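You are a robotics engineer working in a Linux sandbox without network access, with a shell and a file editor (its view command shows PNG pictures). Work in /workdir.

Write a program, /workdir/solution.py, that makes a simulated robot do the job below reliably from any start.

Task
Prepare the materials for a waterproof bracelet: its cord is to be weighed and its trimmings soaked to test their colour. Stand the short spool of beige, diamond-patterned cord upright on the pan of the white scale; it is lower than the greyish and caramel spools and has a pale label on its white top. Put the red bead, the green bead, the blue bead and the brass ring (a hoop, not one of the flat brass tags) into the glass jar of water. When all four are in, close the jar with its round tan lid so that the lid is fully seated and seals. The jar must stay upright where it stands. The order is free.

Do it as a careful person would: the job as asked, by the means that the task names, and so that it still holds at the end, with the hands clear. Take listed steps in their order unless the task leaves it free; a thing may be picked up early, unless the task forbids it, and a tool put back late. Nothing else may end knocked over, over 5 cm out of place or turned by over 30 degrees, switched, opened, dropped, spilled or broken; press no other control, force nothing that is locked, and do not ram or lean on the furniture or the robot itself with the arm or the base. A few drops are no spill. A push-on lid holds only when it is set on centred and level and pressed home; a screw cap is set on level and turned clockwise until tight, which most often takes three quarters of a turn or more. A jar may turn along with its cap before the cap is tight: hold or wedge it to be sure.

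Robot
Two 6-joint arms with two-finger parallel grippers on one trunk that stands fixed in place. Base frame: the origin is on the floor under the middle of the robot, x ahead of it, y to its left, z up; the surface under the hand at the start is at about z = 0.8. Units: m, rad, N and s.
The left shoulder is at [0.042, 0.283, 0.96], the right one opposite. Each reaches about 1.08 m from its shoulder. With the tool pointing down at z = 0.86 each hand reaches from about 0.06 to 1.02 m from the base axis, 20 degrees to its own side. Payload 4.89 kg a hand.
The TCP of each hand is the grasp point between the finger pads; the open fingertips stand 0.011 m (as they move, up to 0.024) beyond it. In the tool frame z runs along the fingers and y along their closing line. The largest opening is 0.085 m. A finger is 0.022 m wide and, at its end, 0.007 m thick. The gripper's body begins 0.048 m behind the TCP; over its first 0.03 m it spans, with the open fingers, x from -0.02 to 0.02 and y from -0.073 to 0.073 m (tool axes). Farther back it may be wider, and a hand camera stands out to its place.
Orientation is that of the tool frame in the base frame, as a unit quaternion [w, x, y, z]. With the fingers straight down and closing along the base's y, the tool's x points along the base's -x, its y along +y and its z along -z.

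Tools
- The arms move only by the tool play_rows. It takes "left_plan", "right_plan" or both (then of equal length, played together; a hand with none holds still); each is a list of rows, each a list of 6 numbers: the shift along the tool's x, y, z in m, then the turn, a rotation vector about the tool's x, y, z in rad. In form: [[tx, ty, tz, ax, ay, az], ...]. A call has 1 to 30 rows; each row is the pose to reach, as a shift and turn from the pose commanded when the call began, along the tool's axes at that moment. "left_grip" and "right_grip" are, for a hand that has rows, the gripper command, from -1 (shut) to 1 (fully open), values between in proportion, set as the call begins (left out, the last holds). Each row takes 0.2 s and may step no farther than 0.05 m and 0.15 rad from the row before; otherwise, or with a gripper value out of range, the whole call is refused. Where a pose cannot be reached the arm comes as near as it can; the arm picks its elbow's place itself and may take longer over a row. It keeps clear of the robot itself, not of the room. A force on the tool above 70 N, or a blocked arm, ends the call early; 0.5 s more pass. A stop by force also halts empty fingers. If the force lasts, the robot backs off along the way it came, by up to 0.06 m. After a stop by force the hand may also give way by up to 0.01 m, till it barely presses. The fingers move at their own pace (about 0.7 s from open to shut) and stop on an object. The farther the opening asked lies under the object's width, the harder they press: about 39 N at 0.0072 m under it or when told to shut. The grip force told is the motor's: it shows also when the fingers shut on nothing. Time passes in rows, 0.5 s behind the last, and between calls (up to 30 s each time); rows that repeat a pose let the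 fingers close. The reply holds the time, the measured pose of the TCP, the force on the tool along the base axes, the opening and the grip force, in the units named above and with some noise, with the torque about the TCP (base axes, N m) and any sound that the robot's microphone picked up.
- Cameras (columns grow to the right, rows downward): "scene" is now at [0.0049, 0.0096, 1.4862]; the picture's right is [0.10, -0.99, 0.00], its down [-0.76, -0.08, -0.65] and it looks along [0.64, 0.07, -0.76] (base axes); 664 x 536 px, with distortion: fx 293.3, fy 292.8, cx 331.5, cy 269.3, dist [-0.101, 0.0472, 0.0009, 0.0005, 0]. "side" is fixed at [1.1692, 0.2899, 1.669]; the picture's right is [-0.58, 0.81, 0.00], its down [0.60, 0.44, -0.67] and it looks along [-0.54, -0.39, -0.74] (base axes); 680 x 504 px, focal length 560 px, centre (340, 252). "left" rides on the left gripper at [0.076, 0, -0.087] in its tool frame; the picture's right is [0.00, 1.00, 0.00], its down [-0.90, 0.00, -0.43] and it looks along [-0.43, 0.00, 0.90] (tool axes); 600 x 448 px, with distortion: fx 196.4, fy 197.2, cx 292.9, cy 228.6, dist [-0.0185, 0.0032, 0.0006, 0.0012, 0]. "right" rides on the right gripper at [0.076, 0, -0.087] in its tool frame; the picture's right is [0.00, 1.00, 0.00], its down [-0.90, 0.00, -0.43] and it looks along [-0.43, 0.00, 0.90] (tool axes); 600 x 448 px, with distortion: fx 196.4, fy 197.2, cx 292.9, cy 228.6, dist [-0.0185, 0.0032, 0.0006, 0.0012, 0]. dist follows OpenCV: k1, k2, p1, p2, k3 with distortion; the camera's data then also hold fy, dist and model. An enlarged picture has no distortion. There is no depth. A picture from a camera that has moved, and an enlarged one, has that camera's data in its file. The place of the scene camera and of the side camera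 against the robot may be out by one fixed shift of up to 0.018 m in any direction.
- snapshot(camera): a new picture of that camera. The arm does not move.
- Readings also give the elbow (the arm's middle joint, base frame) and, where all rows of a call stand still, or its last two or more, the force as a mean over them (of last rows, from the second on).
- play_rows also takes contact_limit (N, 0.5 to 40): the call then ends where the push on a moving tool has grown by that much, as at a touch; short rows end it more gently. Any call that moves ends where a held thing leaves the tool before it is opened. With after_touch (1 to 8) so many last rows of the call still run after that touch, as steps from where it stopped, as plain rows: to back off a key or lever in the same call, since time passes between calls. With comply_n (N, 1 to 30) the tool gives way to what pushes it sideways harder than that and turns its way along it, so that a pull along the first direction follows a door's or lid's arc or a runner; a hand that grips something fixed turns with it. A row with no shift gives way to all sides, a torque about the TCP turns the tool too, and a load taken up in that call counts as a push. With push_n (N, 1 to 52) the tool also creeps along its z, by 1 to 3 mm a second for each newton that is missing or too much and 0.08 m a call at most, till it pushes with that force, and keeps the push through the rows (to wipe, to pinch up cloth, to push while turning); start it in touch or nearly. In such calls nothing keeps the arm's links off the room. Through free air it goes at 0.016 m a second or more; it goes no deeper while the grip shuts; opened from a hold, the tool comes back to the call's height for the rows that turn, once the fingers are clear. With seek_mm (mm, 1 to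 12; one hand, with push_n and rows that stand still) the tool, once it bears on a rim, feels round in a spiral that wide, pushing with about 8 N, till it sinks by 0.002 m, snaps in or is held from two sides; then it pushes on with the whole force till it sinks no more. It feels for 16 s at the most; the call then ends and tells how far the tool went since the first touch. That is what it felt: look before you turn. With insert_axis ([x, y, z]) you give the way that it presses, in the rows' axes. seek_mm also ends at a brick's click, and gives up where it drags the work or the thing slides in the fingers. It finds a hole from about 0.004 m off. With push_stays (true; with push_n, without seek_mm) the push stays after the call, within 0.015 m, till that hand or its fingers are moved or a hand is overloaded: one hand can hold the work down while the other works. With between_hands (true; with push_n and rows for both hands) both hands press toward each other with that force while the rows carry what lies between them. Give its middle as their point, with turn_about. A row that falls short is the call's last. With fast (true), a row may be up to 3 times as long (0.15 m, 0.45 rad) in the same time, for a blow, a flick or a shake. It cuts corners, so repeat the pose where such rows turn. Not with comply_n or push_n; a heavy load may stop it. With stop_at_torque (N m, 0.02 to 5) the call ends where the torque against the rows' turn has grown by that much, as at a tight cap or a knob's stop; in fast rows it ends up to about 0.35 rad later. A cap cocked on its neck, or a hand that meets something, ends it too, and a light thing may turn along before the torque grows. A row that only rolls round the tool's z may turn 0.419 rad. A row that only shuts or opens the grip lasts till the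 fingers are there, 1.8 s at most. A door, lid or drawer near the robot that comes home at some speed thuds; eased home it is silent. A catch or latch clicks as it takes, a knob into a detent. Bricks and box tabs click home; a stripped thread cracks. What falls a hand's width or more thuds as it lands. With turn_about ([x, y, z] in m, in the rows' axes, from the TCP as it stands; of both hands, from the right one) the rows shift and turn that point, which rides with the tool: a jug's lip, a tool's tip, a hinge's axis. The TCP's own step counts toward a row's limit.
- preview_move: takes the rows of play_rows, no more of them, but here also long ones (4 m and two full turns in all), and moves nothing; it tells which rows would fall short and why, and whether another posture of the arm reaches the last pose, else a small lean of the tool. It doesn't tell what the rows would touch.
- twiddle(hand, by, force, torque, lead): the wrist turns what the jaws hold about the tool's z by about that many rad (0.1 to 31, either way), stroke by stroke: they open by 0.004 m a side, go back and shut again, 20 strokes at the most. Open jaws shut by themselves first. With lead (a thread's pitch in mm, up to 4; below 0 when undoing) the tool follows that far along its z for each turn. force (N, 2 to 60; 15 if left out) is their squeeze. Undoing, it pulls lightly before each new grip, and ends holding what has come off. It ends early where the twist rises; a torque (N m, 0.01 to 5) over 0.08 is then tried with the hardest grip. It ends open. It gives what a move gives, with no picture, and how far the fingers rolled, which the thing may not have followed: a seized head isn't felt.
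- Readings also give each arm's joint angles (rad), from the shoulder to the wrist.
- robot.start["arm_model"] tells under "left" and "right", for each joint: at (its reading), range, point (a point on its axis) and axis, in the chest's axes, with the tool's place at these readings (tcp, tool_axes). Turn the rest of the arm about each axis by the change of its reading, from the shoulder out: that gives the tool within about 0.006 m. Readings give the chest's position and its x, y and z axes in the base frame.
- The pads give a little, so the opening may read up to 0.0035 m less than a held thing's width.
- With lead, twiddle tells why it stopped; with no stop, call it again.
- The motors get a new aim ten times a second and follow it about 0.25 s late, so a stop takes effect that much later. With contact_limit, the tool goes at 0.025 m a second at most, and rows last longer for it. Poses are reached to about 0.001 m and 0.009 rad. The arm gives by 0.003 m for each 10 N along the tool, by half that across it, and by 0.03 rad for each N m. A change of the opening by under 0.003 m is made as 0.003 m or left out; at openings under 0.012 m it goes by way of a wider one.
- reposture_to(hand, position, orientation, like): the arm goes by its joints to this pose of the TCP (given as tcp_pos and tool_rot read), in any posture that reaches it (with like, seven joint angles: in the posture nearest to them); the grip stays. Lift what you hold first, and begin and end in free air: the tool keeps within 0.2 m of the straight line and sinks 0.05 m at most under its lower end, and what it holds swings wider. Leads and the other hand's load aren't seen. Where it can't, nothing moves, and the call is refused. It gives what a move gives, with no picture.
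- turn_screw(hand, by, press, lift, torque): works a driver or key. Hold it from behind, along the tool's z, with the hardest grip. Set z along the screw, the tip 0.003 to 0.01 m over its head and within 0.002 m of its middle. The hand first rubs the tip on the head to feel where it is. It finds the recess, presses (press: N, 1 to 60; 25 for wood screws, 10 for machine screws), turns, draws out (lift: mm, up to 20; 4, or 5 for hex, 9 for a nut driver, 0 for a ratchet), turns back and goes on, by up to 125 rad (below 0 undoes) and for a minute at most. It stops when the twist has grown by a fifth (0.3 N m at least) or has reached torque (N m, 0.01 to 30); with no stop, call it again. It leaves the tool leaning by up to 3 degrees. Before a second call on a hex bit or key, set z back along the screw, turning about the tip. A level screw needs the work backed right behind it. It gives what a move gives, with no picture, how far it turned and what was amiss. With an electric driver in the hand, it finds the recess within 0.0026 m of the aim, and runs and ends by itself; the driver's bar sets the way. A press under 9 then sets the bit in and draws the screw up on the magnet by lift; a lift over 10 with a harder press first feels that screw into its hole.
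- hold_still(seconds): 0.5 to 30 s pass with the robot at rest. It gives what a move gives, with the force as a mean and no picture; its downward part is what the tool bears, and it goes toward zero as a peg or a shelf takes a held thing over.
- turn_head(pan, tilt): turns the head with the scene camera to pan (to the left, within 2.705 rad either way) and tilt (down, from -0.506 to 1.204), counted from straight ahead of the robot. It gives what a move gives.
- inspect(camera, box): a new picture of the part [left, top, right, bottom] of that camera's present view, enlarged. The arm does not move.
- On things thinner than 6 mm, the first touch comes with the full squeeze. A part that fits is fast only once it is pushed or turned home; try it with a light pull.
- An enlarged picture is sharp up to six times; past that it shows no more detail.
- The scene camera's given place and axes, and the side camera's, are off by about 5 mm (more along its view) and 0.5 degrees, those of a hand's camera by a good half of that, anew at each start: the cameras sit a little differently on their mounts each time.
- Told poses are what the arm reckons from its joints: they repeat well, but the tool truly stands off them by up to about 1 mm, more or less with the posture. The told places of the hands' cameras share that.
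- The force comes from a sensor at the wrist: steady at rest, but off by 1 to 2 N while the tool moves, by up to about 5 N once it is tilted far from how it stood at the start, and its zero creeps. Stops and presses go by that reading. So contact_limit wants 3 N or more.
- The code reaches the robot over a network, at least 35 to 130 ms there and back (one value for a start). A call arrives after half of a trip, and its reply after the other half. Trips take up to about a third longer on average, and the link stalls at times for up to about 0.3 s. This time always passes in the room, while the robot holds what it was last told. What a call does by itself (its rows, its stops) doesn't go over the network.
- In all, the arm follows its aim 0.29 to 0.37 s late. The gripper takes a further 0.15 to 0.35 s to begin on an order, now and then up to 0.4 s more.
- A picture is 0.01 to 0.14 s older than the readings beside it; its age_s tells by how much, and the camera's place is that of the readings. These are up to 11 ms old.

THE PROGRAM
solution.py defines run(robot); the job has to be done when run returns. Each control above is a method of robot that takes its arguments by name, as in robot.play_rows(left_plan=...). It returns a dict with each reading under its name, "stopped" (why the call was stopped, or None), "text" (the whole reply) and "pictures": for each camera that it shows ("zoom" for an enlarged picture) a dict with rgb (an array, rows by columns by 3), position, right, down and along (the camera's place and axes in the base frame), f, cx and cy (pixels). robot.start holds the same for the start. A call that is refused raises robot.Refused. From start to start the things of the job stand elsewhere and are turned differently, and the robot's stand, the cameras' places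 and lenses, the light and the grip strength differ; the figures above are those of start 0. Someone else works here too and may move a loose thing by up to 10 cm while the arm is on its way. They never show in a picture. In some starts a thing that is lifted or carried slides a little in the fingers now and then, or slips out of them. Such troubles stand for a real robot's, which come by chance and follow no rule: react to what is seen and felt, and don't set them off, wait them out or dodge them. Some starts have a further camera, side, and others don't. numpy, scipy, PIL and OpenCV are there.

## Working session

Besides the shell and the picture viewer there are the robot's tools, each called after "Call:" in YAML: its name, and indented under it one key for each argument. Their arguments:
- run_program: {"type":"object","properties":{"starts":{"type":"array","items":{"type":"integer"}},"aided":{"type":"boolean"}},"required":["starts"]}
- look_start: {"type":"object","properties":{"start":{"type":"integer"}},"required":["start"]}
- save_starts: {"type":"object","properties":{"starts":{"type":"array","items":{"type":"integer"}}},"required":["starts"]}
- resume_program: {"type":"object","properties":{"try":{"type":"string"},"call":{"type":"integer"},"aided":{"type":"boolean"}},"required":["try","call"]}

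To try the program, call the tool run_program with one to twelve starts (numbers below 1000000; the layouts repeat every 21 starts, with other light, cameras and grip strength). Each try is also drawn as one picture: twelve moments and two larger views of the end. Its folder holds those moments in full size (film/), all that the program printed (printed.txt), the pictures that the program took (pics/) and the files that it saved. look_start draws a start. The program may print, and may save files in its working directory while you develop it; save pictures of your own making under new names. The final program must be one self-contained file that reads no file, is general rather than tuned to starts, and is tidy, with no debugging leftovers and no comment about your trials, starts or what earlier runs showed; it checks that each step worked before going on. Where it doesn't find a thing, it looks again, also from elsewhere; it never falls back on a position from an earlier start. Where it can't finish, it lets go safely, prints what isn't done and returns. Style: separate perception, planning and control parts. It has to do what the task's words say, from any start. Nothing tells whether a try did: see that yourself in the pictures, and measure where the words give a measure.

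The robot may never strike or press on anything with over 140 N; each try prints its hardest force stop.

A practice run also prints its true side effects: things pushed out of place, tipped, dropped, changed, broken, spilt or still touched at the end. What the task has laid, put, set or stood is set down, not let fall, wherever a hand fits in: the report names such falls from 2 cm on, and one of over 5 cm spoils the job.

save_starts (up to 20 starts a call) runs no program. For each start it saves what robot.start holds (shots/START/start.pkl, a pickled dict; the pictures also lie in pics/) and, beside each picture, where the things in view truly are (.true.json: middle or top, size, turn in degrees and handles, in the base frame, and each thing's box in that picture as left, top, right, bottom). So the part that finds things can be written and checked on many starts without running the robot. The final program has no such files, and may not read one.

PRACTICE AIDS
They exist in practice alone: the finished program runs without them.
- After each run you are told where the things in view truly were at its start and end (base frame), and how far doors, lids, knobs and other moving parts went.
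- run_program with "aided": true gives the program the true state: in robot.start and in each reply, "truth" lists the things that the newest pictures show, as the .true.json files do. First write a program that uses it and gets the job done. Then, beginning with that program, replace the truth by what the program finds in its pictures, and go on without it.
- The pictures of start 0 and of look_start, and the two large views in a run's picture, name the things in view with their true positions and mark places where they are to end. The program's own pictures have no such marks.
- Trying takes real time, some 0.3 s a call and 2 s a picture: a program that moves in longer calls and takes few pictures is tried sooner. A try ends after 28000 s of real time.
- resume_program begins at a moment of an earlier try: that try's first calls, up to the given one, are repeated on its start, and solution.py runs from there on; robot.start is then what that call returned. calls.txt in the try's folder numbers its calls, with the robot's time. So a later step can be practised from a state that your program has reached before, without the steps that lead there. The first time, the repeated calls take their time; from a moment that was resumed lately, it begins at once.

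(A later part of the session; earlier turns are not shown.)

Call:
run_program:
  starts: [42,47,54,61]

```text
start 42: the program ran to its end; ended at 727 s after 397 calls; force stops 0; side effects: none; picture: runs/017_start42/film.png
truly, at the start (base frame, m): beige diamond cord spool middle [0.932, 0.063, 0.843], turned 60.0 degrees; scale pan top [0.879, -0.325, 0.844], turned -90.0 degrees; red bead middle [0.643, 0.202, 0.808], turned 12.0 degrees; glass storage jar middle [0.802, -0.097, 0.857], turned -64.0 degrees; green bead middle [0.591, 0.26, 0.808], turned -47.0 degrees; blue bead middle [0.586, -0.125, 0.808], turned -160.0 degrees; brass lead ring middle [0.499, -0.134, 0.802], turned 22.0 degrees; pink camouflage cord spool middle [0.778, 0.168, 0.859], turned -63.0 degrees; white cord spool middle [0.797, 0.316, 0.856], turned -90.0 degrees; pink camouflage cord end middle [0.834, 0.172, 0.804]; lid middle [0.6, -0.23, 0.813], turned -90.0 degrees
truly, at the end (base frame, m): beige diamond cord spool middle [0.881, -0.324, 0.887], turned 41.0 degrees; scale pan top [0.879, -0.325, 0.844], turned -90.0 degrees; red bead middle [0.804, -0.099, 0.815], turned -34.0 degrees; glass storage jar middle [0.803, -0.098, 0.857], turned -65.0 degrees; green bead middle [0.821, -0.114, 0.813], turned 65.0 degrees; blue bead middle [0.823, -0.071, 0.815], turned 53.0 degrees; brass lead ring middle [0.802, -0.099, 0.807], turned 23.0 degrees; sealer's switch middle [0.782, -0.604, 0.858], slid to 0.0 (shut 0.0, open 0.016)
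truly, parts that move: sealer's switch slides from 0 (shut) to 16 (open) mm: 0 at the start, 0 to 0 on the way, 0 at the end; scale's ON key slides from 0 (shut) to 4 (open) mm: -0 at the start, -0 to -0 on the way, -0 at the end; scale's ZERO key slides from 0 (shut) to 4 (open) mm: -0 at the start, -0 to -0 on the way, -0 at the end; scale's gram and metre key slides from 0 (shut) to 4 (open) mm: -0 at the start, -0 to -0 on the way, -0 at the end; scale pan slides from -2 (shut) to 8 (open) mm: -0 at the start, -0 to 0.4 on the way, 0.4 at the end; sealer's wire guard turns from 0 (shut) to 105 (open) degrees: -0 at the start, -0 to -0 on the way, -0 at the end; jig's thumb screw turns from 0 (shut) to 90 (open) degrees: 0 at the start, 0 to 0 on the way, 0 at the end; jig's sliding post slides from 0 (shut) to 80 (open) mm: 0 at the start, 0 to 0 on the way, 0 at the end
jar closed: stopped in row 2 (right hand): the held thing left the tool; the commanded pose is now the measured one
jar closed: stopped in row 2 (right hand): the held thing left the tool; the commanded pose is now the measured one
jar closed: stopped in row 11 (right hand): the held thing left the tool; the commanded pose is now the measured one
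All done.

start 47: the program ran to its end; ended at 875 s after 457 calls; force stops 0; side effects: none; picture: runs/017_start47/film.png
truly, at the start (base frame, m): beige diamond cord spool middle [0.876, 0.111, 0.843], turned 0.0 degrees; scale pan top [0.829, -0.275, 0.844], turned -90.0 degrees; red bead middle [0.555, 0.296, 0.808], turned 11.0 degrees; glass storage jar middle [0.604, -0.032, 0.857], turned 155.0 degrees; green bead middle [0.614, 0.295, 0.808], turned -49.0 degrees; blue bead middle [0.403, -0.12, 0.808], turned -18.0 degrees; brass lead ring middle [0.396, 0.056, 0.802], turned 120.0 degrees; lid middle [0.55, -0.18, 0.813], turned -90.0 degrees; pink camouflage cord spool middle [0.728, 0.218, 0.859], turned -63.0 degrees
truly, at the end (base frame, m): beige diamond cord spool middle [0.828, -0.275, 0.887], turned 1.0 degrees; scale pan top [0.828, -0.275, 0.844], turned -90.0 degrees; red bead middle [0.638, -0.043, 0.813], turned -171.0 degrees; glass storage jar middle [0.604, -0.032, 0.857], turned 155.0 degrees; green bead middle [0.624, -0.063, 0.813], turned 139.0 degrees; blue bead middle [0.637, -0.016, 0.813], turned 77.0 degrees; brass lead ring middle [0.604, -0.034, 0.807], turned 119.0 degrees; sealer's switch middle [0.732, -0.554, 0.858], slid to 0.0 (shut 0.0, open 0.016); press lever middle [0.83, -0.805, 1.07], turned to -0.0 degrees (shut 0.0, open 72.0); sealer's wire guard middle [0.798, -0.525, 0.882], turned to -0.0 degrees (shut 0.0, open 105.0); press ram middle [0.795, -0.77, 0.93], slid to 0.0 (shut -0.001, open 0.024)
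truly, parts that move: sealer's switch slides from 0 (shut) to 16 (open) mm: 0 at the start, 0 to 0 on the way, 0 at the end; press lever turns from 0 (shut) to 72 (open) degrees: -0 at the start, -0 to -0 on the way, -0 at the end; sealer's wire guard turns from 0 (shut) to 105 (open) degrees: -0 at the start, -0 to -0 on the way, -0 at the end; press ram slides from -1 (shut) to 24 (open) mm: 0 at the start, 0 to 0 on the way, 0 at the end; scale's ON key slides from 0 (shut) to 4 (open) mm: -0 at the start, -0 to -0 on the way, -0 at the end; scale's ZERO key slides from 0 (shut) to 4 (open) mm: -0 at the start, -0 to -0 on the way, -0 at the end; scale's gram and metre key slides from 0 (shut) to 4 (open) mm: -0 at the start, -0 to -0 on the way, -0 at the end; scale pan slides from -2 (shut) to 8 (open) mm: -0 at the start, -0 to 0.4 on the way, 0.4 at the end
jar closed: stopped in row 2 (right hand): the held thing left the tool; the commanded pose is now the measured one
jar closed: stopped in row 2 (right hand): the held thing left the tool; the commanded pose is now the measured one
jar closed: stopped in row 2 (right hand): the held thing left the tool; the commanded pose is now the measured one
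jar closed: the lid slipped out of the hands
jar closed: stopped in row 2 (right hand): the held thing left the tool; the commanded pose is now the measured one
Not done: jar closed

start 54: the program ran to its end; ended at 823 s after 434 calls; force stops 0; side effects: none; picture: runs/017_start54/film.png
truly, at the start (base frame, m): beige diamond cord spool middle [0.971, 0.259, 0.843], turned -81.0 degrees; scale pan top [0.929, -0.175, 0.844], turned -90.0 degrees; red bead middle [0.785, 0.107, 0.808], turned 51.0 degrees; glass storage jar middle [0.896, 0.137, 0.857], turned 91.0 degrees; green bead middle [0.768, 0.488, 0.808], turned -50.0 degrees; blue bead middle [0.611, 0.185, 0.808], turned 159.0 degrees; brass lead ring middle [0.511, 0.093, 0.802], turned -53.0 degrees; lid middle [0.65, -0.08, 0.813], turned -90.0 degrees; scale's ON key middle [0.813, -0.185, 0.838], slid to -0.0 (shut 0.0, open 0.004); scale's ZERO key middle [0.813, -0.213, 0.838], slid to -0.0 (shut 0.0, open 0.004); scale's gram and metre key middle [0.813, -0.241, 0.838], slid to -0.0 (shut 0.0, open 0.004); pink camouflage cord spool middle [0.828, 0.318, 0.859], turned -63.0 degrees
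truly, at the end (base frame, m): beige diamond cord spool middle [0.931, -0.176, 0.887], turned -109.0 degrees; scale pan top [0.928, -0.175, 0.844], turned -90.0 degrees; red bead middle [0.931, 0.139, 0.858], turned 147.0 degrees; glass storage jar middle [0.896, 0.138, 0.857], turned 91.0 degrees; green bead middle [0.912, 0.16, 0.859], turned -144.0 degrees; blue bead middle [0.887, 0.116, 0.859], turned 121.0 degrees; brass lead ring middle [0.897, 0.139, 0.807], turned -173.0 degrees
truly, parts that move: scale's ON key slides from 0 (shut) to 4 (open) mm: -0 at the start, -0 to -0 on the way, -0 at the end; scale's ZERO key slides from 0 (shut) to 4 (open) mm: -0 at the start, -0 to -0 on the way, -0 at the end; scale's gram and metre key slides from 0 (shut) to 4 (open) mm: -0 at the start, -0 to -0 on the way, -0 at the end; scale pan slides from -2 (shut) to 8 (open) mm: -0 at the start, -0 to 0.6 on the way, 0.4 at the end; sealer's wire guard turns from 0 (shut) to 105 (open) degrees: -0 at the start, -0 to -0 on the way, -0 at the end; sealer's switch slides from 0 (shut) to 16 (open) mm: 0 at the start, 0 to 0 on the way, 0 at the end; jig's thumb screw turns from 0 (shut) to 90 (open) degrees: 0 at the start, 0 to 0 on the way, 0 at the end; jig's sliding post slides from 0 (shut) to 80 (open) mm: 0 at the start, 0 to 0 on the way, 0 at the end
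spool on the scale: stopped in row 6 (left hand): the held thing left the tool; the commanded pose is now the measured one
brass ring in the jar: stopped in row 12 (left hand): the held thing left the tool; the commanded pose is now the measured one
brass ring in the jar: stopped in row 17 (left hand): the held thing left the tool; the commanded pose is now the measured one
jar closed: stopped in row 2 (left hand): the held thing left the tool; the commanded pose is now the measured one
jar closed: stopped in row 19 (left hand): the held thing left the tool; the commanded pose is now the measured one
jar closed: the lid is not between the hands
jar closed: the lid is not between the hands
jar closed: the lid is not between the hands
Not done: jar closed

start 61: the program ran to its end; ended at 558 s after 278 calls; force stops 0; side effects: none; picture: runs/017_start61/film.png
truly, at the start (base frame, m): beige diamond cord spool middle [0.921, 0.109, 0.843], turned -81.0 degrees; scale pan top [0.879, -0.325, 0.844], turned -90.0 degrees; red bead middle [0.57, 0.13, 0.808], turned -90.0 degrees; glass storage jar middle [0.65, -0.05, 0.857], turned -90.0 degrees; green bead middle [0.59, 0.23, 0.808], turned -90.0 degrees; blue bead middle [0.53, 0.03, 0.808], turned -90.0 degrees; brass lead ring middle [0.52, -0.11, 0.802], turned -90.0 degrees; lid middle [0.6, -0.23, 0.813], turned -90.0 degrees; scale's ON key middle [0.763, -0.335, 0.838], slid to -0.0 (shut 0.0, open 0.004)
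truly, at the end (base frame, m): beige diamond cord spool middle [0.882, -0.327, 0.887], turned -82.0 degrees; scale pan top [0.879, -0.325, 0.844], turned -90.0 degrees; red bead middle [0.495, 0.102, 0.808], turned -90.0 degrees; glass storage jar middle [0.65, -0.05, 0.857], turned -90.0 degrees; green bead middle [0.637, -0.043, 0.857], turned -115.0 degrees; blue bead middle [0.665, -0.056, 0.858], turned -86.0 degrees; brass lead ring middle [0.65, -0.049, 0.807], turned -94.0 degrees; sealer's switch middle [0.782, -0.604, 0.858], slid to 0.0 (shut 0.0, open 0.016)
truly, parts that move: scale's ON key slides from 0 (shut) to 4 (open) mm: -0 at the start, -0 to -0 on the way, -0 at the end; sealer's switch slides from 0 (shut) to 16 (open) mm: 0 at the start, 0 to 0 on the way, 0 at the end; scale's ZERO key slides from 0 (shut) to 4 (open) mm: -0 at the start, -0 to -0 on the way, -0 at the end; scale's gram and metre key slides from 0 (shut) to 4 (open) mm: -0 at the start, -0 to -0 on the way, -0 at the end; scale pan slides from -2 (shut) to 8 (open) mm: -0 at the start, -0 to 0.5 on the way, 0.4 at the end; sealer's wire guard turns from 0 (shut) to 105 (open) degrees: -0 at the start, -0 to -0 on the way, -0 at the end; jig's thumb screw turns from 0 (shut) to 90 (open) degrees: 0 at the start, 0 to 0 on the way, 0 at the end; jig's sliding post slides from 0 (shut) to 80 (open) mm: 0 at the start, 0 to 0 on the way, 0 at the end
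red bead in the jar: the jar is no longer where it was
red bead in the jar: the fingers did not close on it
red bead in the jar: the jar is no longer where it was
red bead in the jar: the jar is no longer where it was
red bead in the jar: the jar is no longer where it was
green bead in the jar: the jar is no longer where it was
Not done: red bead in the jar, jar closed
```

```bash
cd /workdir/runs; grep -n ">> close_jar" 017_start42/log.txt; awk '/>> close_jar/{n++} n==1||n==4' 017_start42/log.txt | cut -c1-330
```

```text
246:>> close_jar()
304:>> close_jar()
401:>> close_jar()
482:>> close_jar()
>> close_jar()
      #178 t=322.7 play  r10:[0.6734,-0.2427,0.9898,-0.1782,0.0002,0.002] F[-0.2,0.2,0.0] w0.0265 
      #179 picture right
   spot(lid, right, [0.5992, -0.23, 0.8], 0.1200) -> (View, ([0.5994, -0.2301, 0.8], 0.0000))
      #180 picture right
   spot(lid, right, [0.5994, -0.2301, 0.8], 0.0300) -> (View, ([0.5994, -0.2302, 0.8], 0.0000))
      #181 t=325.6 play  r10:[0.8764,-0.1098,0.99,-0.1723,0.0,0.0] F[-0.5,-0.5,-0.2] w0.0265 
      #182 picture right
   spot(jar, right, [0.8015, -0.0975, 0.8], 0.1200) -> (View, ([0.8014, -0.0971, 0.8], 0.0000))
      #183 picture right
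   spot(jar, right, [0.8014, -0.0971, 0.8], 0.0300) -> (View, ([0.8016, -0.097, 0.8], 0.0000))
>> carry_lid([0.8016, -0.097, 0.9055])
   plan_cradle([0.5994, -0.2302, 0.8], [0.8016, -0.097, 0.9055], [0.8016, -0.097, 0.8]) -> ((0.6100, 0.0000), <(13, 3)>, <(13,)>)
>> cradle_lid((0.6100, 0.0000), [0.5994, -0.2302, 0.8], 0.0000)
      #184 t=330.9 play  r20:[0.4797,-0.5802,1.1702,-0.0,0.0,0.006] F[-0.3,0.0,0.4] w0.0265 
      #185 t=333.2 play left_grip=0.18 right_grip=0.18 l5:[0.4775,0.5786,1.1717,0.006,-0.006,0.004] F[0.7,0.2,0.1] w0.0504 r5:[0.4797,-0.5802,1.1702,-0.0,0.0,0.004] F[-0.2,0.1,0.0] w0.0504 
      #186 t=338.2 play  l21:[0.5966,-0.1034,1.0227,1.5412,-0.0002,-0.5943] F[-0.5,0.2,-0.2] w0.0504 r21:[0.5972,-0.3498,1.0208,-1.5412,-0.003,0.5943] F[-0.8,-2.2,3.5] w0.0504 
      #187 t=339.3 play  l2:[0.599,-0.1155,1.0198,1.5752,-0.0001,-0.6077] F[0.0,-0.4,-0.3] w0.0504 r2:[0.5994,-0.3454,1.018,-1.5752,-0.0001,0.6077] F[-1.0,-2.0,3.5] w0.0504 
      #188 t=341.0 play  l5:[0.5995,-0.1539,0.9401,1.5708,0.0,-0.6149] F[0.4,-0.8,0.1] w0.0504 r5:[0.5997,-0.3076,0.9401,-1.5708,0.0029,0.6059] F[-0.9,-2.2,3.3] w0.0504 
      #189 t=342.3 play  l3:[0.5998,-0.1527,0.8892,1.5708,0.0043,-0.6073] F[-0.2,0.0,0.1] w0.0504 r3:[0.5989,-0.3065,0.8889,-1.5678,-0.0023,0.6135] F[-0.8,-2.0,3.5] w0.0504 
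      #190 picture right
   spot(lid, right, [0.5994, -0.2302, 0.8], 0.0300) -> (View, ([0.5995, -0.2299, 0.8], 0.0000))
      #191 t=343.9 play  l4:[0.5987,-0.1536,0.8596,1.5708,0.0043,-0.6073] F[0.4,-0.5,0.0] w0.0504 r4:[0.5996,-0.3065,0.8598,-1.5678,-0.0038,0.6149] F[-0.7,-1.7,4.0] w0.0504 
      #192 t=344.8 play  l1:[0.6,-0.1536,0.8595,1.5649,-0.0133,-0.6148] F[-0.2,-0.5,0.2] w0.0504 r1:[0.5994,-0.3077,0.8599,-1.5708,-0.0029,0.6059] F[-0.5,-1.3,3.5] w0.0504 
      #193 t=347.3 play contact_limit=4.00 l9:[0.5998,-0.1535,0.8297,1.5649,-0.0133,-0.6148] F[-0.1,0.2,-0.3] w0.0504 r9:[0.5996,-0.3078,0.8296,-1.5738,0.0052,0.6046] F[-0.8,-2.1,3.6] w0.0504 
      #194 t=348.4 play  l2:[0.5996,-0.1606,0.8289,1.5723,0.0048,-0.6077] F[0.3,-0.3,-0.1] w0.0504 r2:[0.5994,-0.2987,0.8293,-1.5738,0.0052,0.6046] F[-1.0,-1.7,3.0] w0.0504 
      #195 t=349.3 play  l1:[0.5993,-0.1617,0.8293,1.5708,0.0043,-0.6073] F[0.2,-0.6,-0.1] w0.0504 r1:[0.5995,-0.2989,0.8293,-1.5663,-0.0071,0.6153] F[-1.1,-1.8,3.2] w0.0504 
      #196 t=350.4 hold seconds=0.50 l0:[0.5993,-0.1617,0.8293,1.5708,0.0043,-0.6073] F[0.1,-0.5,-0.1] w0.0504 r0:[0.5994,-0.2988,0.8292,-1.5678,-0.0067,0.6149] F[-1.1,-1.8,3.1] w0.0504 
      #197 t=352.0 play  l5:[0.5989,-0.1685,0.8295,1.5723,0.0048,-0.6077] F[0.2,0.7,0.0] w0.0504 r5:[0.5996,-0.2927,0.8292,-1.5678,-0.0067,0.6149] F[-0.5,-3.1,3.0] w0.0504 
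      #198 t=353.1 play  l2:[0.5989,-0.1686,0.8295,1.5723,0.0048,-0.6077] F[0.3,2.9,-0.4] w0.0508 r2:[0.5993,-0.2923,0.8294,-1.5649,-0.0076,0.6122] F[-0.4,-5.2,3.3] w0.0508 
      #199 t=354.5 play  l2:[0.5993,-0.169,0.8293,1.5723,0.0033,-0.6091] F[-0.4,6.1,-0.4] w0.0512 r2:[0.5994,-0.2924,0.8298,-1.5663,-0.0071,0.6117] F[0.0,-8.3,3.6] w0.0512 
      #200 t=356.6 play  l2:[0.5995,-0.1682,0.8293,1.5723,-0.0039,-0.6042] F[0.0,9.1,-0.3] w0.0528 r2:[0.5998,-0.2925,0.83,-1.5723,-0.0039,0.6104] F[-1.7,-11.1,3.6] w0.0476 
   cradle_lid((0.6100, 0.0000), [0.5994, -0.2302, 0.8], 0.0000) -> (-0.0060, {left:[0.1, -0.5, -0.1], right:[-1.1, -1.8, 3.1]})
      #201 t=358.9 play  l5:[0.5996,-0.1678,0.839,1.5723,-0.0024,-0.6001] F[-0.8,11.7,-0.6] w0.048 r5:[0.6,-0.2927,0.8402,-1.5693,-0.0062,0.6091] F[-0.3,-13.8,3.3] w0.0491 
      #202 t=361.8 play  l11:[0.5995,-0.168,0.9731,1.5752,-0.0015,-0.6001] F[-0.3,8.7,-0.4] w0.048 r11:[0.6001,-0.2934,0.9728,-1.5693,-0.0033,0.6118] F[-0.4,-11.3,3.1] w0.0489 
      #203 t=366.3 play  l19:[0.8019,-0.0344,0.9733,1.5708,0.0014,-0.6046] F[-1.4,9.3,-0.5] w0.048 r19:[0.8021,-0.16,0.9733,-1.5708,-0.0072,0.6108] F[-0.1,-12.3,3.2] w0.048 
      #204 t=367.8 play  l4:[0.8018,-0.0343,0.9505,1.5738,0.0009,-0.6059] F[0.1,9.3,0.0] w0.048 r4:[0.8025,-0.1597,0.9508,-1.5693,-0.0076,0.6104] F[-1.4,-11.7,2.7] w0.048 
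      #205 t=370.1 play contact_limit=5.00 l9:[0.8019,-0.0335,0.9355,1.5708,0.0014,-0.6046] F[-0.3,2.0,-0.1] w0.0472 r9:[0.8021,-0.1604,0.936,-1.5693,-0.0019,0.6104] F[-1.1,-4.3,3.7] w0.0468 stopped in row 9 (right hand): the force on the tool changed by as much as was asked; the commanded pose now lies on the row's line, as far
      #206 t=372.0 play  l6:[0.8019,-0.0189,0.9354,1.5708,0.0029,-0.6059] F[-0.3,-0.4,0.1] w0.0504 r6:[0.8023,-0.1749,0.9363,-1.5708,-0.0014,0.6135] F[-0.7,-2.0,3.8] w0.0504 
      #207 t=373.5 play  l4:[0.8018,-0.0189,0.9904,1.5708,0.0029,-0.6059] F[0.0,-0.4,0.0] w0.0504 r4:[0.8025,-0.1748,0.9896,-1.5678,-0.0038,0.6122] F[-1.0,-2.1,3.4] w0.0504 
      #208 t=378.4 play  l21:[0.4808,0.5803,1.1712,0.002,-0.002,-0.004] F[0.1,-0.8,0.1] w0.0504 r21:[0.48,-0.5796,1.1722,0.0,0.0,-0.002] F[-0.5,0.4,0.4] w0.0504 
      #209 t=379.3 play  l1:[0.4811,0.5801,1.1712,0.002,-0.002,-0.002] F[0.0,-0.7,0.3] w0.0504 r1:[0.4799,-0.5795,1.1722,0.0,0.0,-0.004] F[-0.5,0.3,0.1] w0.0504 
   carry_lid([0.8016, -0.097, 0.9055]) -> None
   close_jar() -> None
>> lid_is_home()
      #210 t=383.6 play  r18:[0.8393,-0.1633,1.0948,-1.0445,-0.0017,0.001] F[-0.9,-0.4,0.2] w0.0504 
      #211 picture right
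   spot(lid, right, [0.8016, -0.097, 0.9055], 0.1200) -> (View, ([0.801, -0.097, 0.9055], 0.0000))
      #212 picture right
   spot(lid, right, [0.801, -0.097, 0.9055], 0.0300) -> (View, ([0.801, -0.0969, 0.9055], 0.0000))
   plan_pick([0.8393, -0.1633, 1.0948, -1.0445, -0.0017, 0.001], [0.8016, -0.097, 0.9305], 0.0500) -> [0.8016, -0.097, 0.8211, -1.0472, 0.0, 0.0]
      #213 t=386.3 play  r9:[0.8023,-0.0965,0.9722,-1.0517,0.0025,-0.0037] F[-0.4,-0.3,0.4] w0.0504 
      #214 t=387.1 play  r1:[0.8013,-0.0971,0.9713,-1.0472,-0.0025,0.0037] F[0.0,-0.2,0.8] w0.0504 
      #215 t=389.8 play contact_limit=3.00 r11:[0.8015,-0.0974,0.952,-1.0472,-0.0007,0.0027] F[-1.0,0.2,1.7] w0.0504 stopped in row 11 (right hand): the force on the tool changed by as much as was asked; the commanded pose now lies on the row's line, as far along as 
      #216 t=393.5 play push_n=30.00 r15:[0.8013,-0.0974,0.9512,-1.0472,0.0045,-0.0003] F[-3.3,-1.0,30.6] w0.0484 heard: snap
      #217 t=394.6 play  r2:[0.8014,-0.0974,0.9513,-1.0472,0.0017,-0.001] F[-1.6,-0.4,16.5] w0.048 
      #218 t=395.6 play  r2:[0.8012,-0.0975,0.951,-1.0472,0.0,0.0] F[-1.0,-0.3,1.8] w0.0504 stopped in row 2 (right hand): the held thing left the tool; the commanded pose is now the measured one
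!! lid_is_home: stopped in row 2 (right hand): the held thing left the tool; the commanded pose is now the measured one
>> close_jar()
      #352 t=644.4 play  r15:[0.6759,-0.2287,0.9892,-0.002,-0.0,-0.002] F[-0.6,-0.2,0.3] w0.0491 
      #353 picture right
   spot(lid, right, [0.599, -0.2287, 0.8], 0.1200) -> (View, ([0.5945, -0.2236, 0.8], 0.0000))
      #354 picture right
   spot(lid, right, [0.5945, -0.2236, 0.8], 0.0300) -> (View, ([0.5944, -0.2236, 0.8], 0.0000))
      #355 t=647.4 play  r10:[0.8758,-0.1096,0.9903,-0.1703,0.0023,0.0038] F[-0.5,0.2,-0.3] w0.0491 
      #356 picture right
   spot(jar, right, [0.8017, -0.0975, 0.8], 0.1200) -> (View, ([0.8016, -0.0971, 0.8], 0.0000))
      #357 picture right
   spot(jar, right, [0.8016, -0.0971, 0.8], 0.0300) -> (View, ([0.8025, -0.0971, 0.8], 0.0000))
>> carry_lid([0.8025, -0.0971, 0.9055])
   plan_cradle([0.5944, -0.2236, 0.8], [0.8025, -0.0971, 0.9055], [0.8025, -0.0971, 0.8]) -> ((0.6100, 0.0000), <(13, 3)>, <(13,)>)
>> cradle_lid((0.6100, 0.0000), [0.5944, -0.2236, 0.8], 0.0000)
      #358 t=652.6 play  r20:[0.4793,-0.5799,1.1717,-0.002,0.0,0.0] F[-0.8,0.3,-0.2] w0.0491 
      #359 t=654.3 play left_grip=0.18 right_grip=0.18 l5:[0.4814,0.5807,1.1701,-0.0,-0.006,-0.004] F[-0.4,0.6,0.6] w0.05 r5:[0.4794,-0.5799,1.1717,-0.002,-0.0,-0.002] F[-0.5,0.2,-0.1] w0.0491 
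      #360 t=659.2 play  l21:[0.5936,-0.1084,1.0174,1.5663,-0.0013,-0.6064] F[-0.4,-0.3,-0.3] w0.05 r21:[0.5938,-0.338,1.0199,-1.5693,0.001,0.6104] F[-0.9,-2.3,2.7] w0.0491 
      #361 t=660.1 play  l1:[0.594,-0.1082,1.0172,1.5663,-0.0013,-0.6064] F[-0.4,0.2,-0.3] w0.05 r1:[0.5939,-0.3381,1.0199,-1.5708,0.0029,0.6086] F[-1.0,-1.9,2.4] w0.0491 
      #362 t=661.9 play  l5:[0.595,-0.1469,0.9395,1.5693,0.0024,-0.6118] F[-0.4,-0.1,0.1] w0.05 r5:[0.594,-0.3009,0.9389,-1.5693,-0.0005,0.6091] F[-0.4,-1.7,3.7] w0.0491 
      #363 t=663.2 play  l3:[0.5941,-0.1467,0.8895,1.5693,0.0024,-0.6118] F[-0.4,-0.2,0.5] w0.05 r3:[0.595,-0.2999,0.8896,-1.5693,-0.0005,0.6091] F[-0.7,-2.0,3.3] w0.0491 
      #364 picture right
   spot(lid, right, [0.5944, -0.2236, 0.8], 0.0300) -> (View, ([0.5943, -0.2235, 0.8], 0.0000))
      #365 t=665.0 play  l5:[0.5944,-0.1468,0.8595,1.5723,-0.0067,-0.6077] F[-0.3,0.4,0.4] w0.05 r5:[0.5939,-0.3008,0.8593,-1.5693,-0.0005,0.6091] F[-0.7,-1.9,3.1] w0.0491 
      #366 t=665.9 play  l1:[0.5943,-0.1469,0.8597,1.5693,0.0024,-0.6118] F[-0.6,0.0,0.3] w0.05 r1:[0.5949,-0.3003,0.8595,-1.5693,-0.0005,0.6091] F[-1.0,-1.8,3.1] w0.0491 
      #367 t=668.4 play contact_limit=4.00 l9:[0.594,-0.1464,0.8294,1.5693,0.001,-0.6104] F[-0.3,-0.3,0.6] w0.05 r9:[0.5948,-0.3003,0.8295,-1.5693,-0.0005,0.6091] F[-0.6,-1.5,3.0] w0.0491 
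      #368 t=669.5 play  l2:[0.5953,-0.1545,0.8294,1.5782,0.0051,-0.609] F[-0.3,0.1,-0.4] w0.05 r2:[0.5943,-0.2927,0.8295,-1.5693,-0.0005,0.6091] F[-0.7,-1.8,3.3] w0.0491 
      #369 t=670.4 play  l1:[0.5942,-0.1544,0.8292,1.5693,0.001,-0.6104] F[-0.3,0.0,0.1] w0.05 r1:[0.5943,-0.2926,0.8295,-1.5782,0.0051,0.609] F[-0.3,-1.7,2.5] w0.0491 
      #370 t=671.4 hold seconds=0.50 l0:[0.5943,-0.1544,0.8293,1.5693,0.001,-0.6104] F[0.0,0.1,0.2] w0.05 r0:[0.5943,-0.2926,0.8295,-1.5782,0.0051,0.609] F[-0.6,-2.1,2.7] w0.0491 
      #371 t=673.1 play  l5:[0.5941,-0.1608,0.8295,1.5723,0.0033,-0.6091] F[0.1,2.5,0.1] w0.0504 r5:[0.5942,-0.2858,0.8296,-1.5782,0.0037,0.6077] F[-0.9,-3.7,3.4] w0.0491 
      #372 t=674.2 play  l2:[0.5942,-0.1618,0.8295,1.5708,0.0014,-0.6073] F[0.5,4.5,0.0] w0.0508 r2:[0.5943,-0.2861,0.8296,-1.5767,0.0032,0.6073] F[-1.2,-5.9,2.6] w0.0496 
      #373 t=675.3 play  l2:[0.5942,-0.1616,0.8295,1.5708,0.0029,-0.6059] F[-0.1,6.9,0.2] w0.0508 r2:[0.5939,-0.2856,0.8298,-1.5767,0.0047,0.6059] F[-0.3,-8.4,2.6] w0.05 
      #374 t=676.4 play  l2:[0.5949,-0.1618,0.8296,1.5708,0.0029,-0.6059] F[-0.3,9.5,0.6] w0.0512 r2:[0.5949,-0.2852,0.8302,-1.5782,0.0037,0.6042] F[-0.8,-10.8,2.8] w0.05 
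      #375 t=677.5 play  l2:[0.5947,-0.1617,0.8296,1.5723,0.0004,-0.6028] F[-0.9,12.8,0.5] w0.0517 r2:[0.5946,-0.2848,0.8304,-1.5797,0.0013,0.6073] F[-0.1,-14.0,3.2] w0.0504 
   cradle_lid((0.6100, 0.0000), [0.5944, -0.2236, 0.8], 0.0000) -> (-0.0070, {left:[0.0, 0.1, 0.2], right:[-0.6, -2.1, 2.7]})
      #376 t=679.2 play  l5:[0.5943,-0.1618,0.8388,1.5723,0.0004,-0.6028] F[-0.2,10.8,-0.3] w0.0517 r5:[0.594,-0.2852,0.84,-1.5797,-0.0016,0.6073] F[-1.1,-12.5,2.3] w0.0504 
      #377 t=683.6 play  l11:[0.5951,-0.1618,0.9734,1.5708,0.0014,-0.6046] F[-0.4,12.5,-0.2] w0.05 r11:[0.5946,-0.2857,0.9744,-1.5797,-0.0016,0.6073] F[-0.9,-13.7,3.6] w0.0504 
      #378 t=688.1 play  l19:[0.803,-0.0362,0.9738,1.5708,0.0014,-0.6046] F[-0.9,10.1,0.3] w0.0491 r19:[0.803,-0.16,0.9733,-1.5782,-0.0064,0.6091] F[-1.1,-11.8,2.7] w0.0508 
      #379 t=689.6 play  l4:[0.8035,-0.0359,0.9516,1.5708,0.0014,-0.6046] F[-0.6,9.4,0.0] w0.0491 r4:[0.8036,-0.1599,0.9511,-1.5797,-0.003,0.6086] F[-1.1,-11.2,3.1] w0.0508 
      #380 t=692.0 play contact_limit=5.00 l9:[0.8035,-0.0353,0.9365,1.5708,0.0029,-0.6059] F[-1.3,2.8,-0.3] w0.0476 r9:[0.8033,-0.1606,0.9351,-1.5782,-0.0035,0.6091] F[-0.4,-4.1,3.4] w0.05 stopped in row 9 (left hand): the force on the tool changed by as much as was asked; the commanded pose now lies on the row's line, as far a
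      #381 t=693.9 play  l6:[0.8039,-0.021,0.9362,1.5708,0.0014,-0.6073] F[-0.1,0.2,0.5] w0.0496 r6:[0.8035,-0.1751,0.9355,-1.5782,-0.0006,0.6091] F[-0.4,-1.0,3.0] w0.0491 
      #382 t=695.4 play  l4:[0.8027,-0.0208,0.9899,1.5708,0.0029,-0.6059] F[-0.6,0.2,-0.3] w0.0496 r4:[0.8035,-0.1751,0.9891,-1.5782,-0.0006,0.6091] F[-0.8,-1.6,2.9] w0.0491 
      #383 t=700.2 play  l21:[0.4791,0.5801,1.1704,-0.002,-0.0,-0.004] F[-0.2,0.4,0.1] w0.0496 r21:[0.4813,-0.5809,1.1721,0.0,-0.006,0.004] F[0.0,0.3,-0.3] w0.0491 
      #384 t=701.1 play  l1:[0.4794,0.5801,1.1704,0.0,0.0,-0.002] F[-0.1,0.4,0.0] w0.0496 r1:[0.4816,-0.5807,1.172,-0.0,-0.006,0.002] F[0.0,0.1,-0.6] w0.0491 
   carry_lid([0.8025, -0.0971, 0.9055]) -> None
   close_jar() -> None
>> lid_is_home()
      #385 t=705.6 play  r18:[0.8399,-0.1625,1.095,-1.0428,0.0015,-0.0055] F[-0.8,-0.5,-0.3] w0.0491 
      #386 picture right
   spot(lid, right, [0.8025, -0.0971, 0.9055], 0.1200) -> (View, ([0.8027, -0.0985, 0.9055], 0.0000))
      #387 picture right
   spot(lid, right, [0.8027, -0.0985, 0.9055], 0.0300) -> (View, ([0.8026, -0.0985, 0.9055], 0.0000))
   plan_pick([0.8399, -0.1625, 1.095, -1.0428, 0.0015, -0.0055], [0.8025, -0.0971, 0.9305], 0.0500) -> [0.8025, -0.0971, 0.8211, -1.0472, 0.0, 0.0]
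      #388 t=708.3 play  r9:[0.8022,-0.0968,0.9722,-1.05,0.0003,0.0045] F[-0.5,0.1,-0.2] w0.0491 
      #389 t=709.2 play  r1:[0.8032,-0.0971,0.9711,-1.05,0.0003,0.0045] F[-0.5,0.5,0.0] w0.0491 
      #390 t=710.1 play  r1:[0.8021,-0.0969,0.9721,-1.0428,-0.0003,-0.0045] F[0.1,0.1,-0.4] w0.0491 
      #391 t=712.8 play contact_limit=3.00 r11:[0.8023,-0.0969,0.9522,-1.0428,-0.0003,-0.0045] F[-0.9,0.1,1.2] w0.0491 stopped in row 11 (right hand): the force on the tool changed by as much as was asked; the commanded pose now lies on the row's line, as far along as 
      #392 t=717.1 play push_n=30.00 r15:[0.8023,-0.0968,0.9475,-1.0428,-0.0003,-0.0045] F[-2.6,-0.9,26.3] w0.0601 heard: snap
      #393 t=718.2 play  r2:[0.8018,-0.0968,0.9511,-1.04,0.0025,-0.0037] F[-1.2,0.6,16.5] w0.048 
      #394 t=719.1 play  r1:[0.8023,-0.0967,0.9513,-1.0472,-0.0027,-0.0007] F[-0.9,1.8,8.8] w0.0472 
      #395 t=720.4 play contact_limit=3.00 r5:[0.8022,-0.0968,0.9516,-1.049,-0.0065,-0.0032] F[-1.3,-0.6,1.8] w0.0463 stopped in row 4 (right hand): the force on the tool changed by as much as was asked; the commanded pose now lies on the row's line, as far along as t
      #396 t=721.9 play  r4:[0.8025,-0.0971,0.9808,-1.049,0.0015,-0.0055] F[-0.4,0.0,-0.7] w0.0508 
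   lid_is_home() -> True
      #397 t=726.6 play  r20:[0.4796,-0.5816,1.1673,0.002,0.006,0.006] F[0.3,0.4,-0.7] w0.0508 
```

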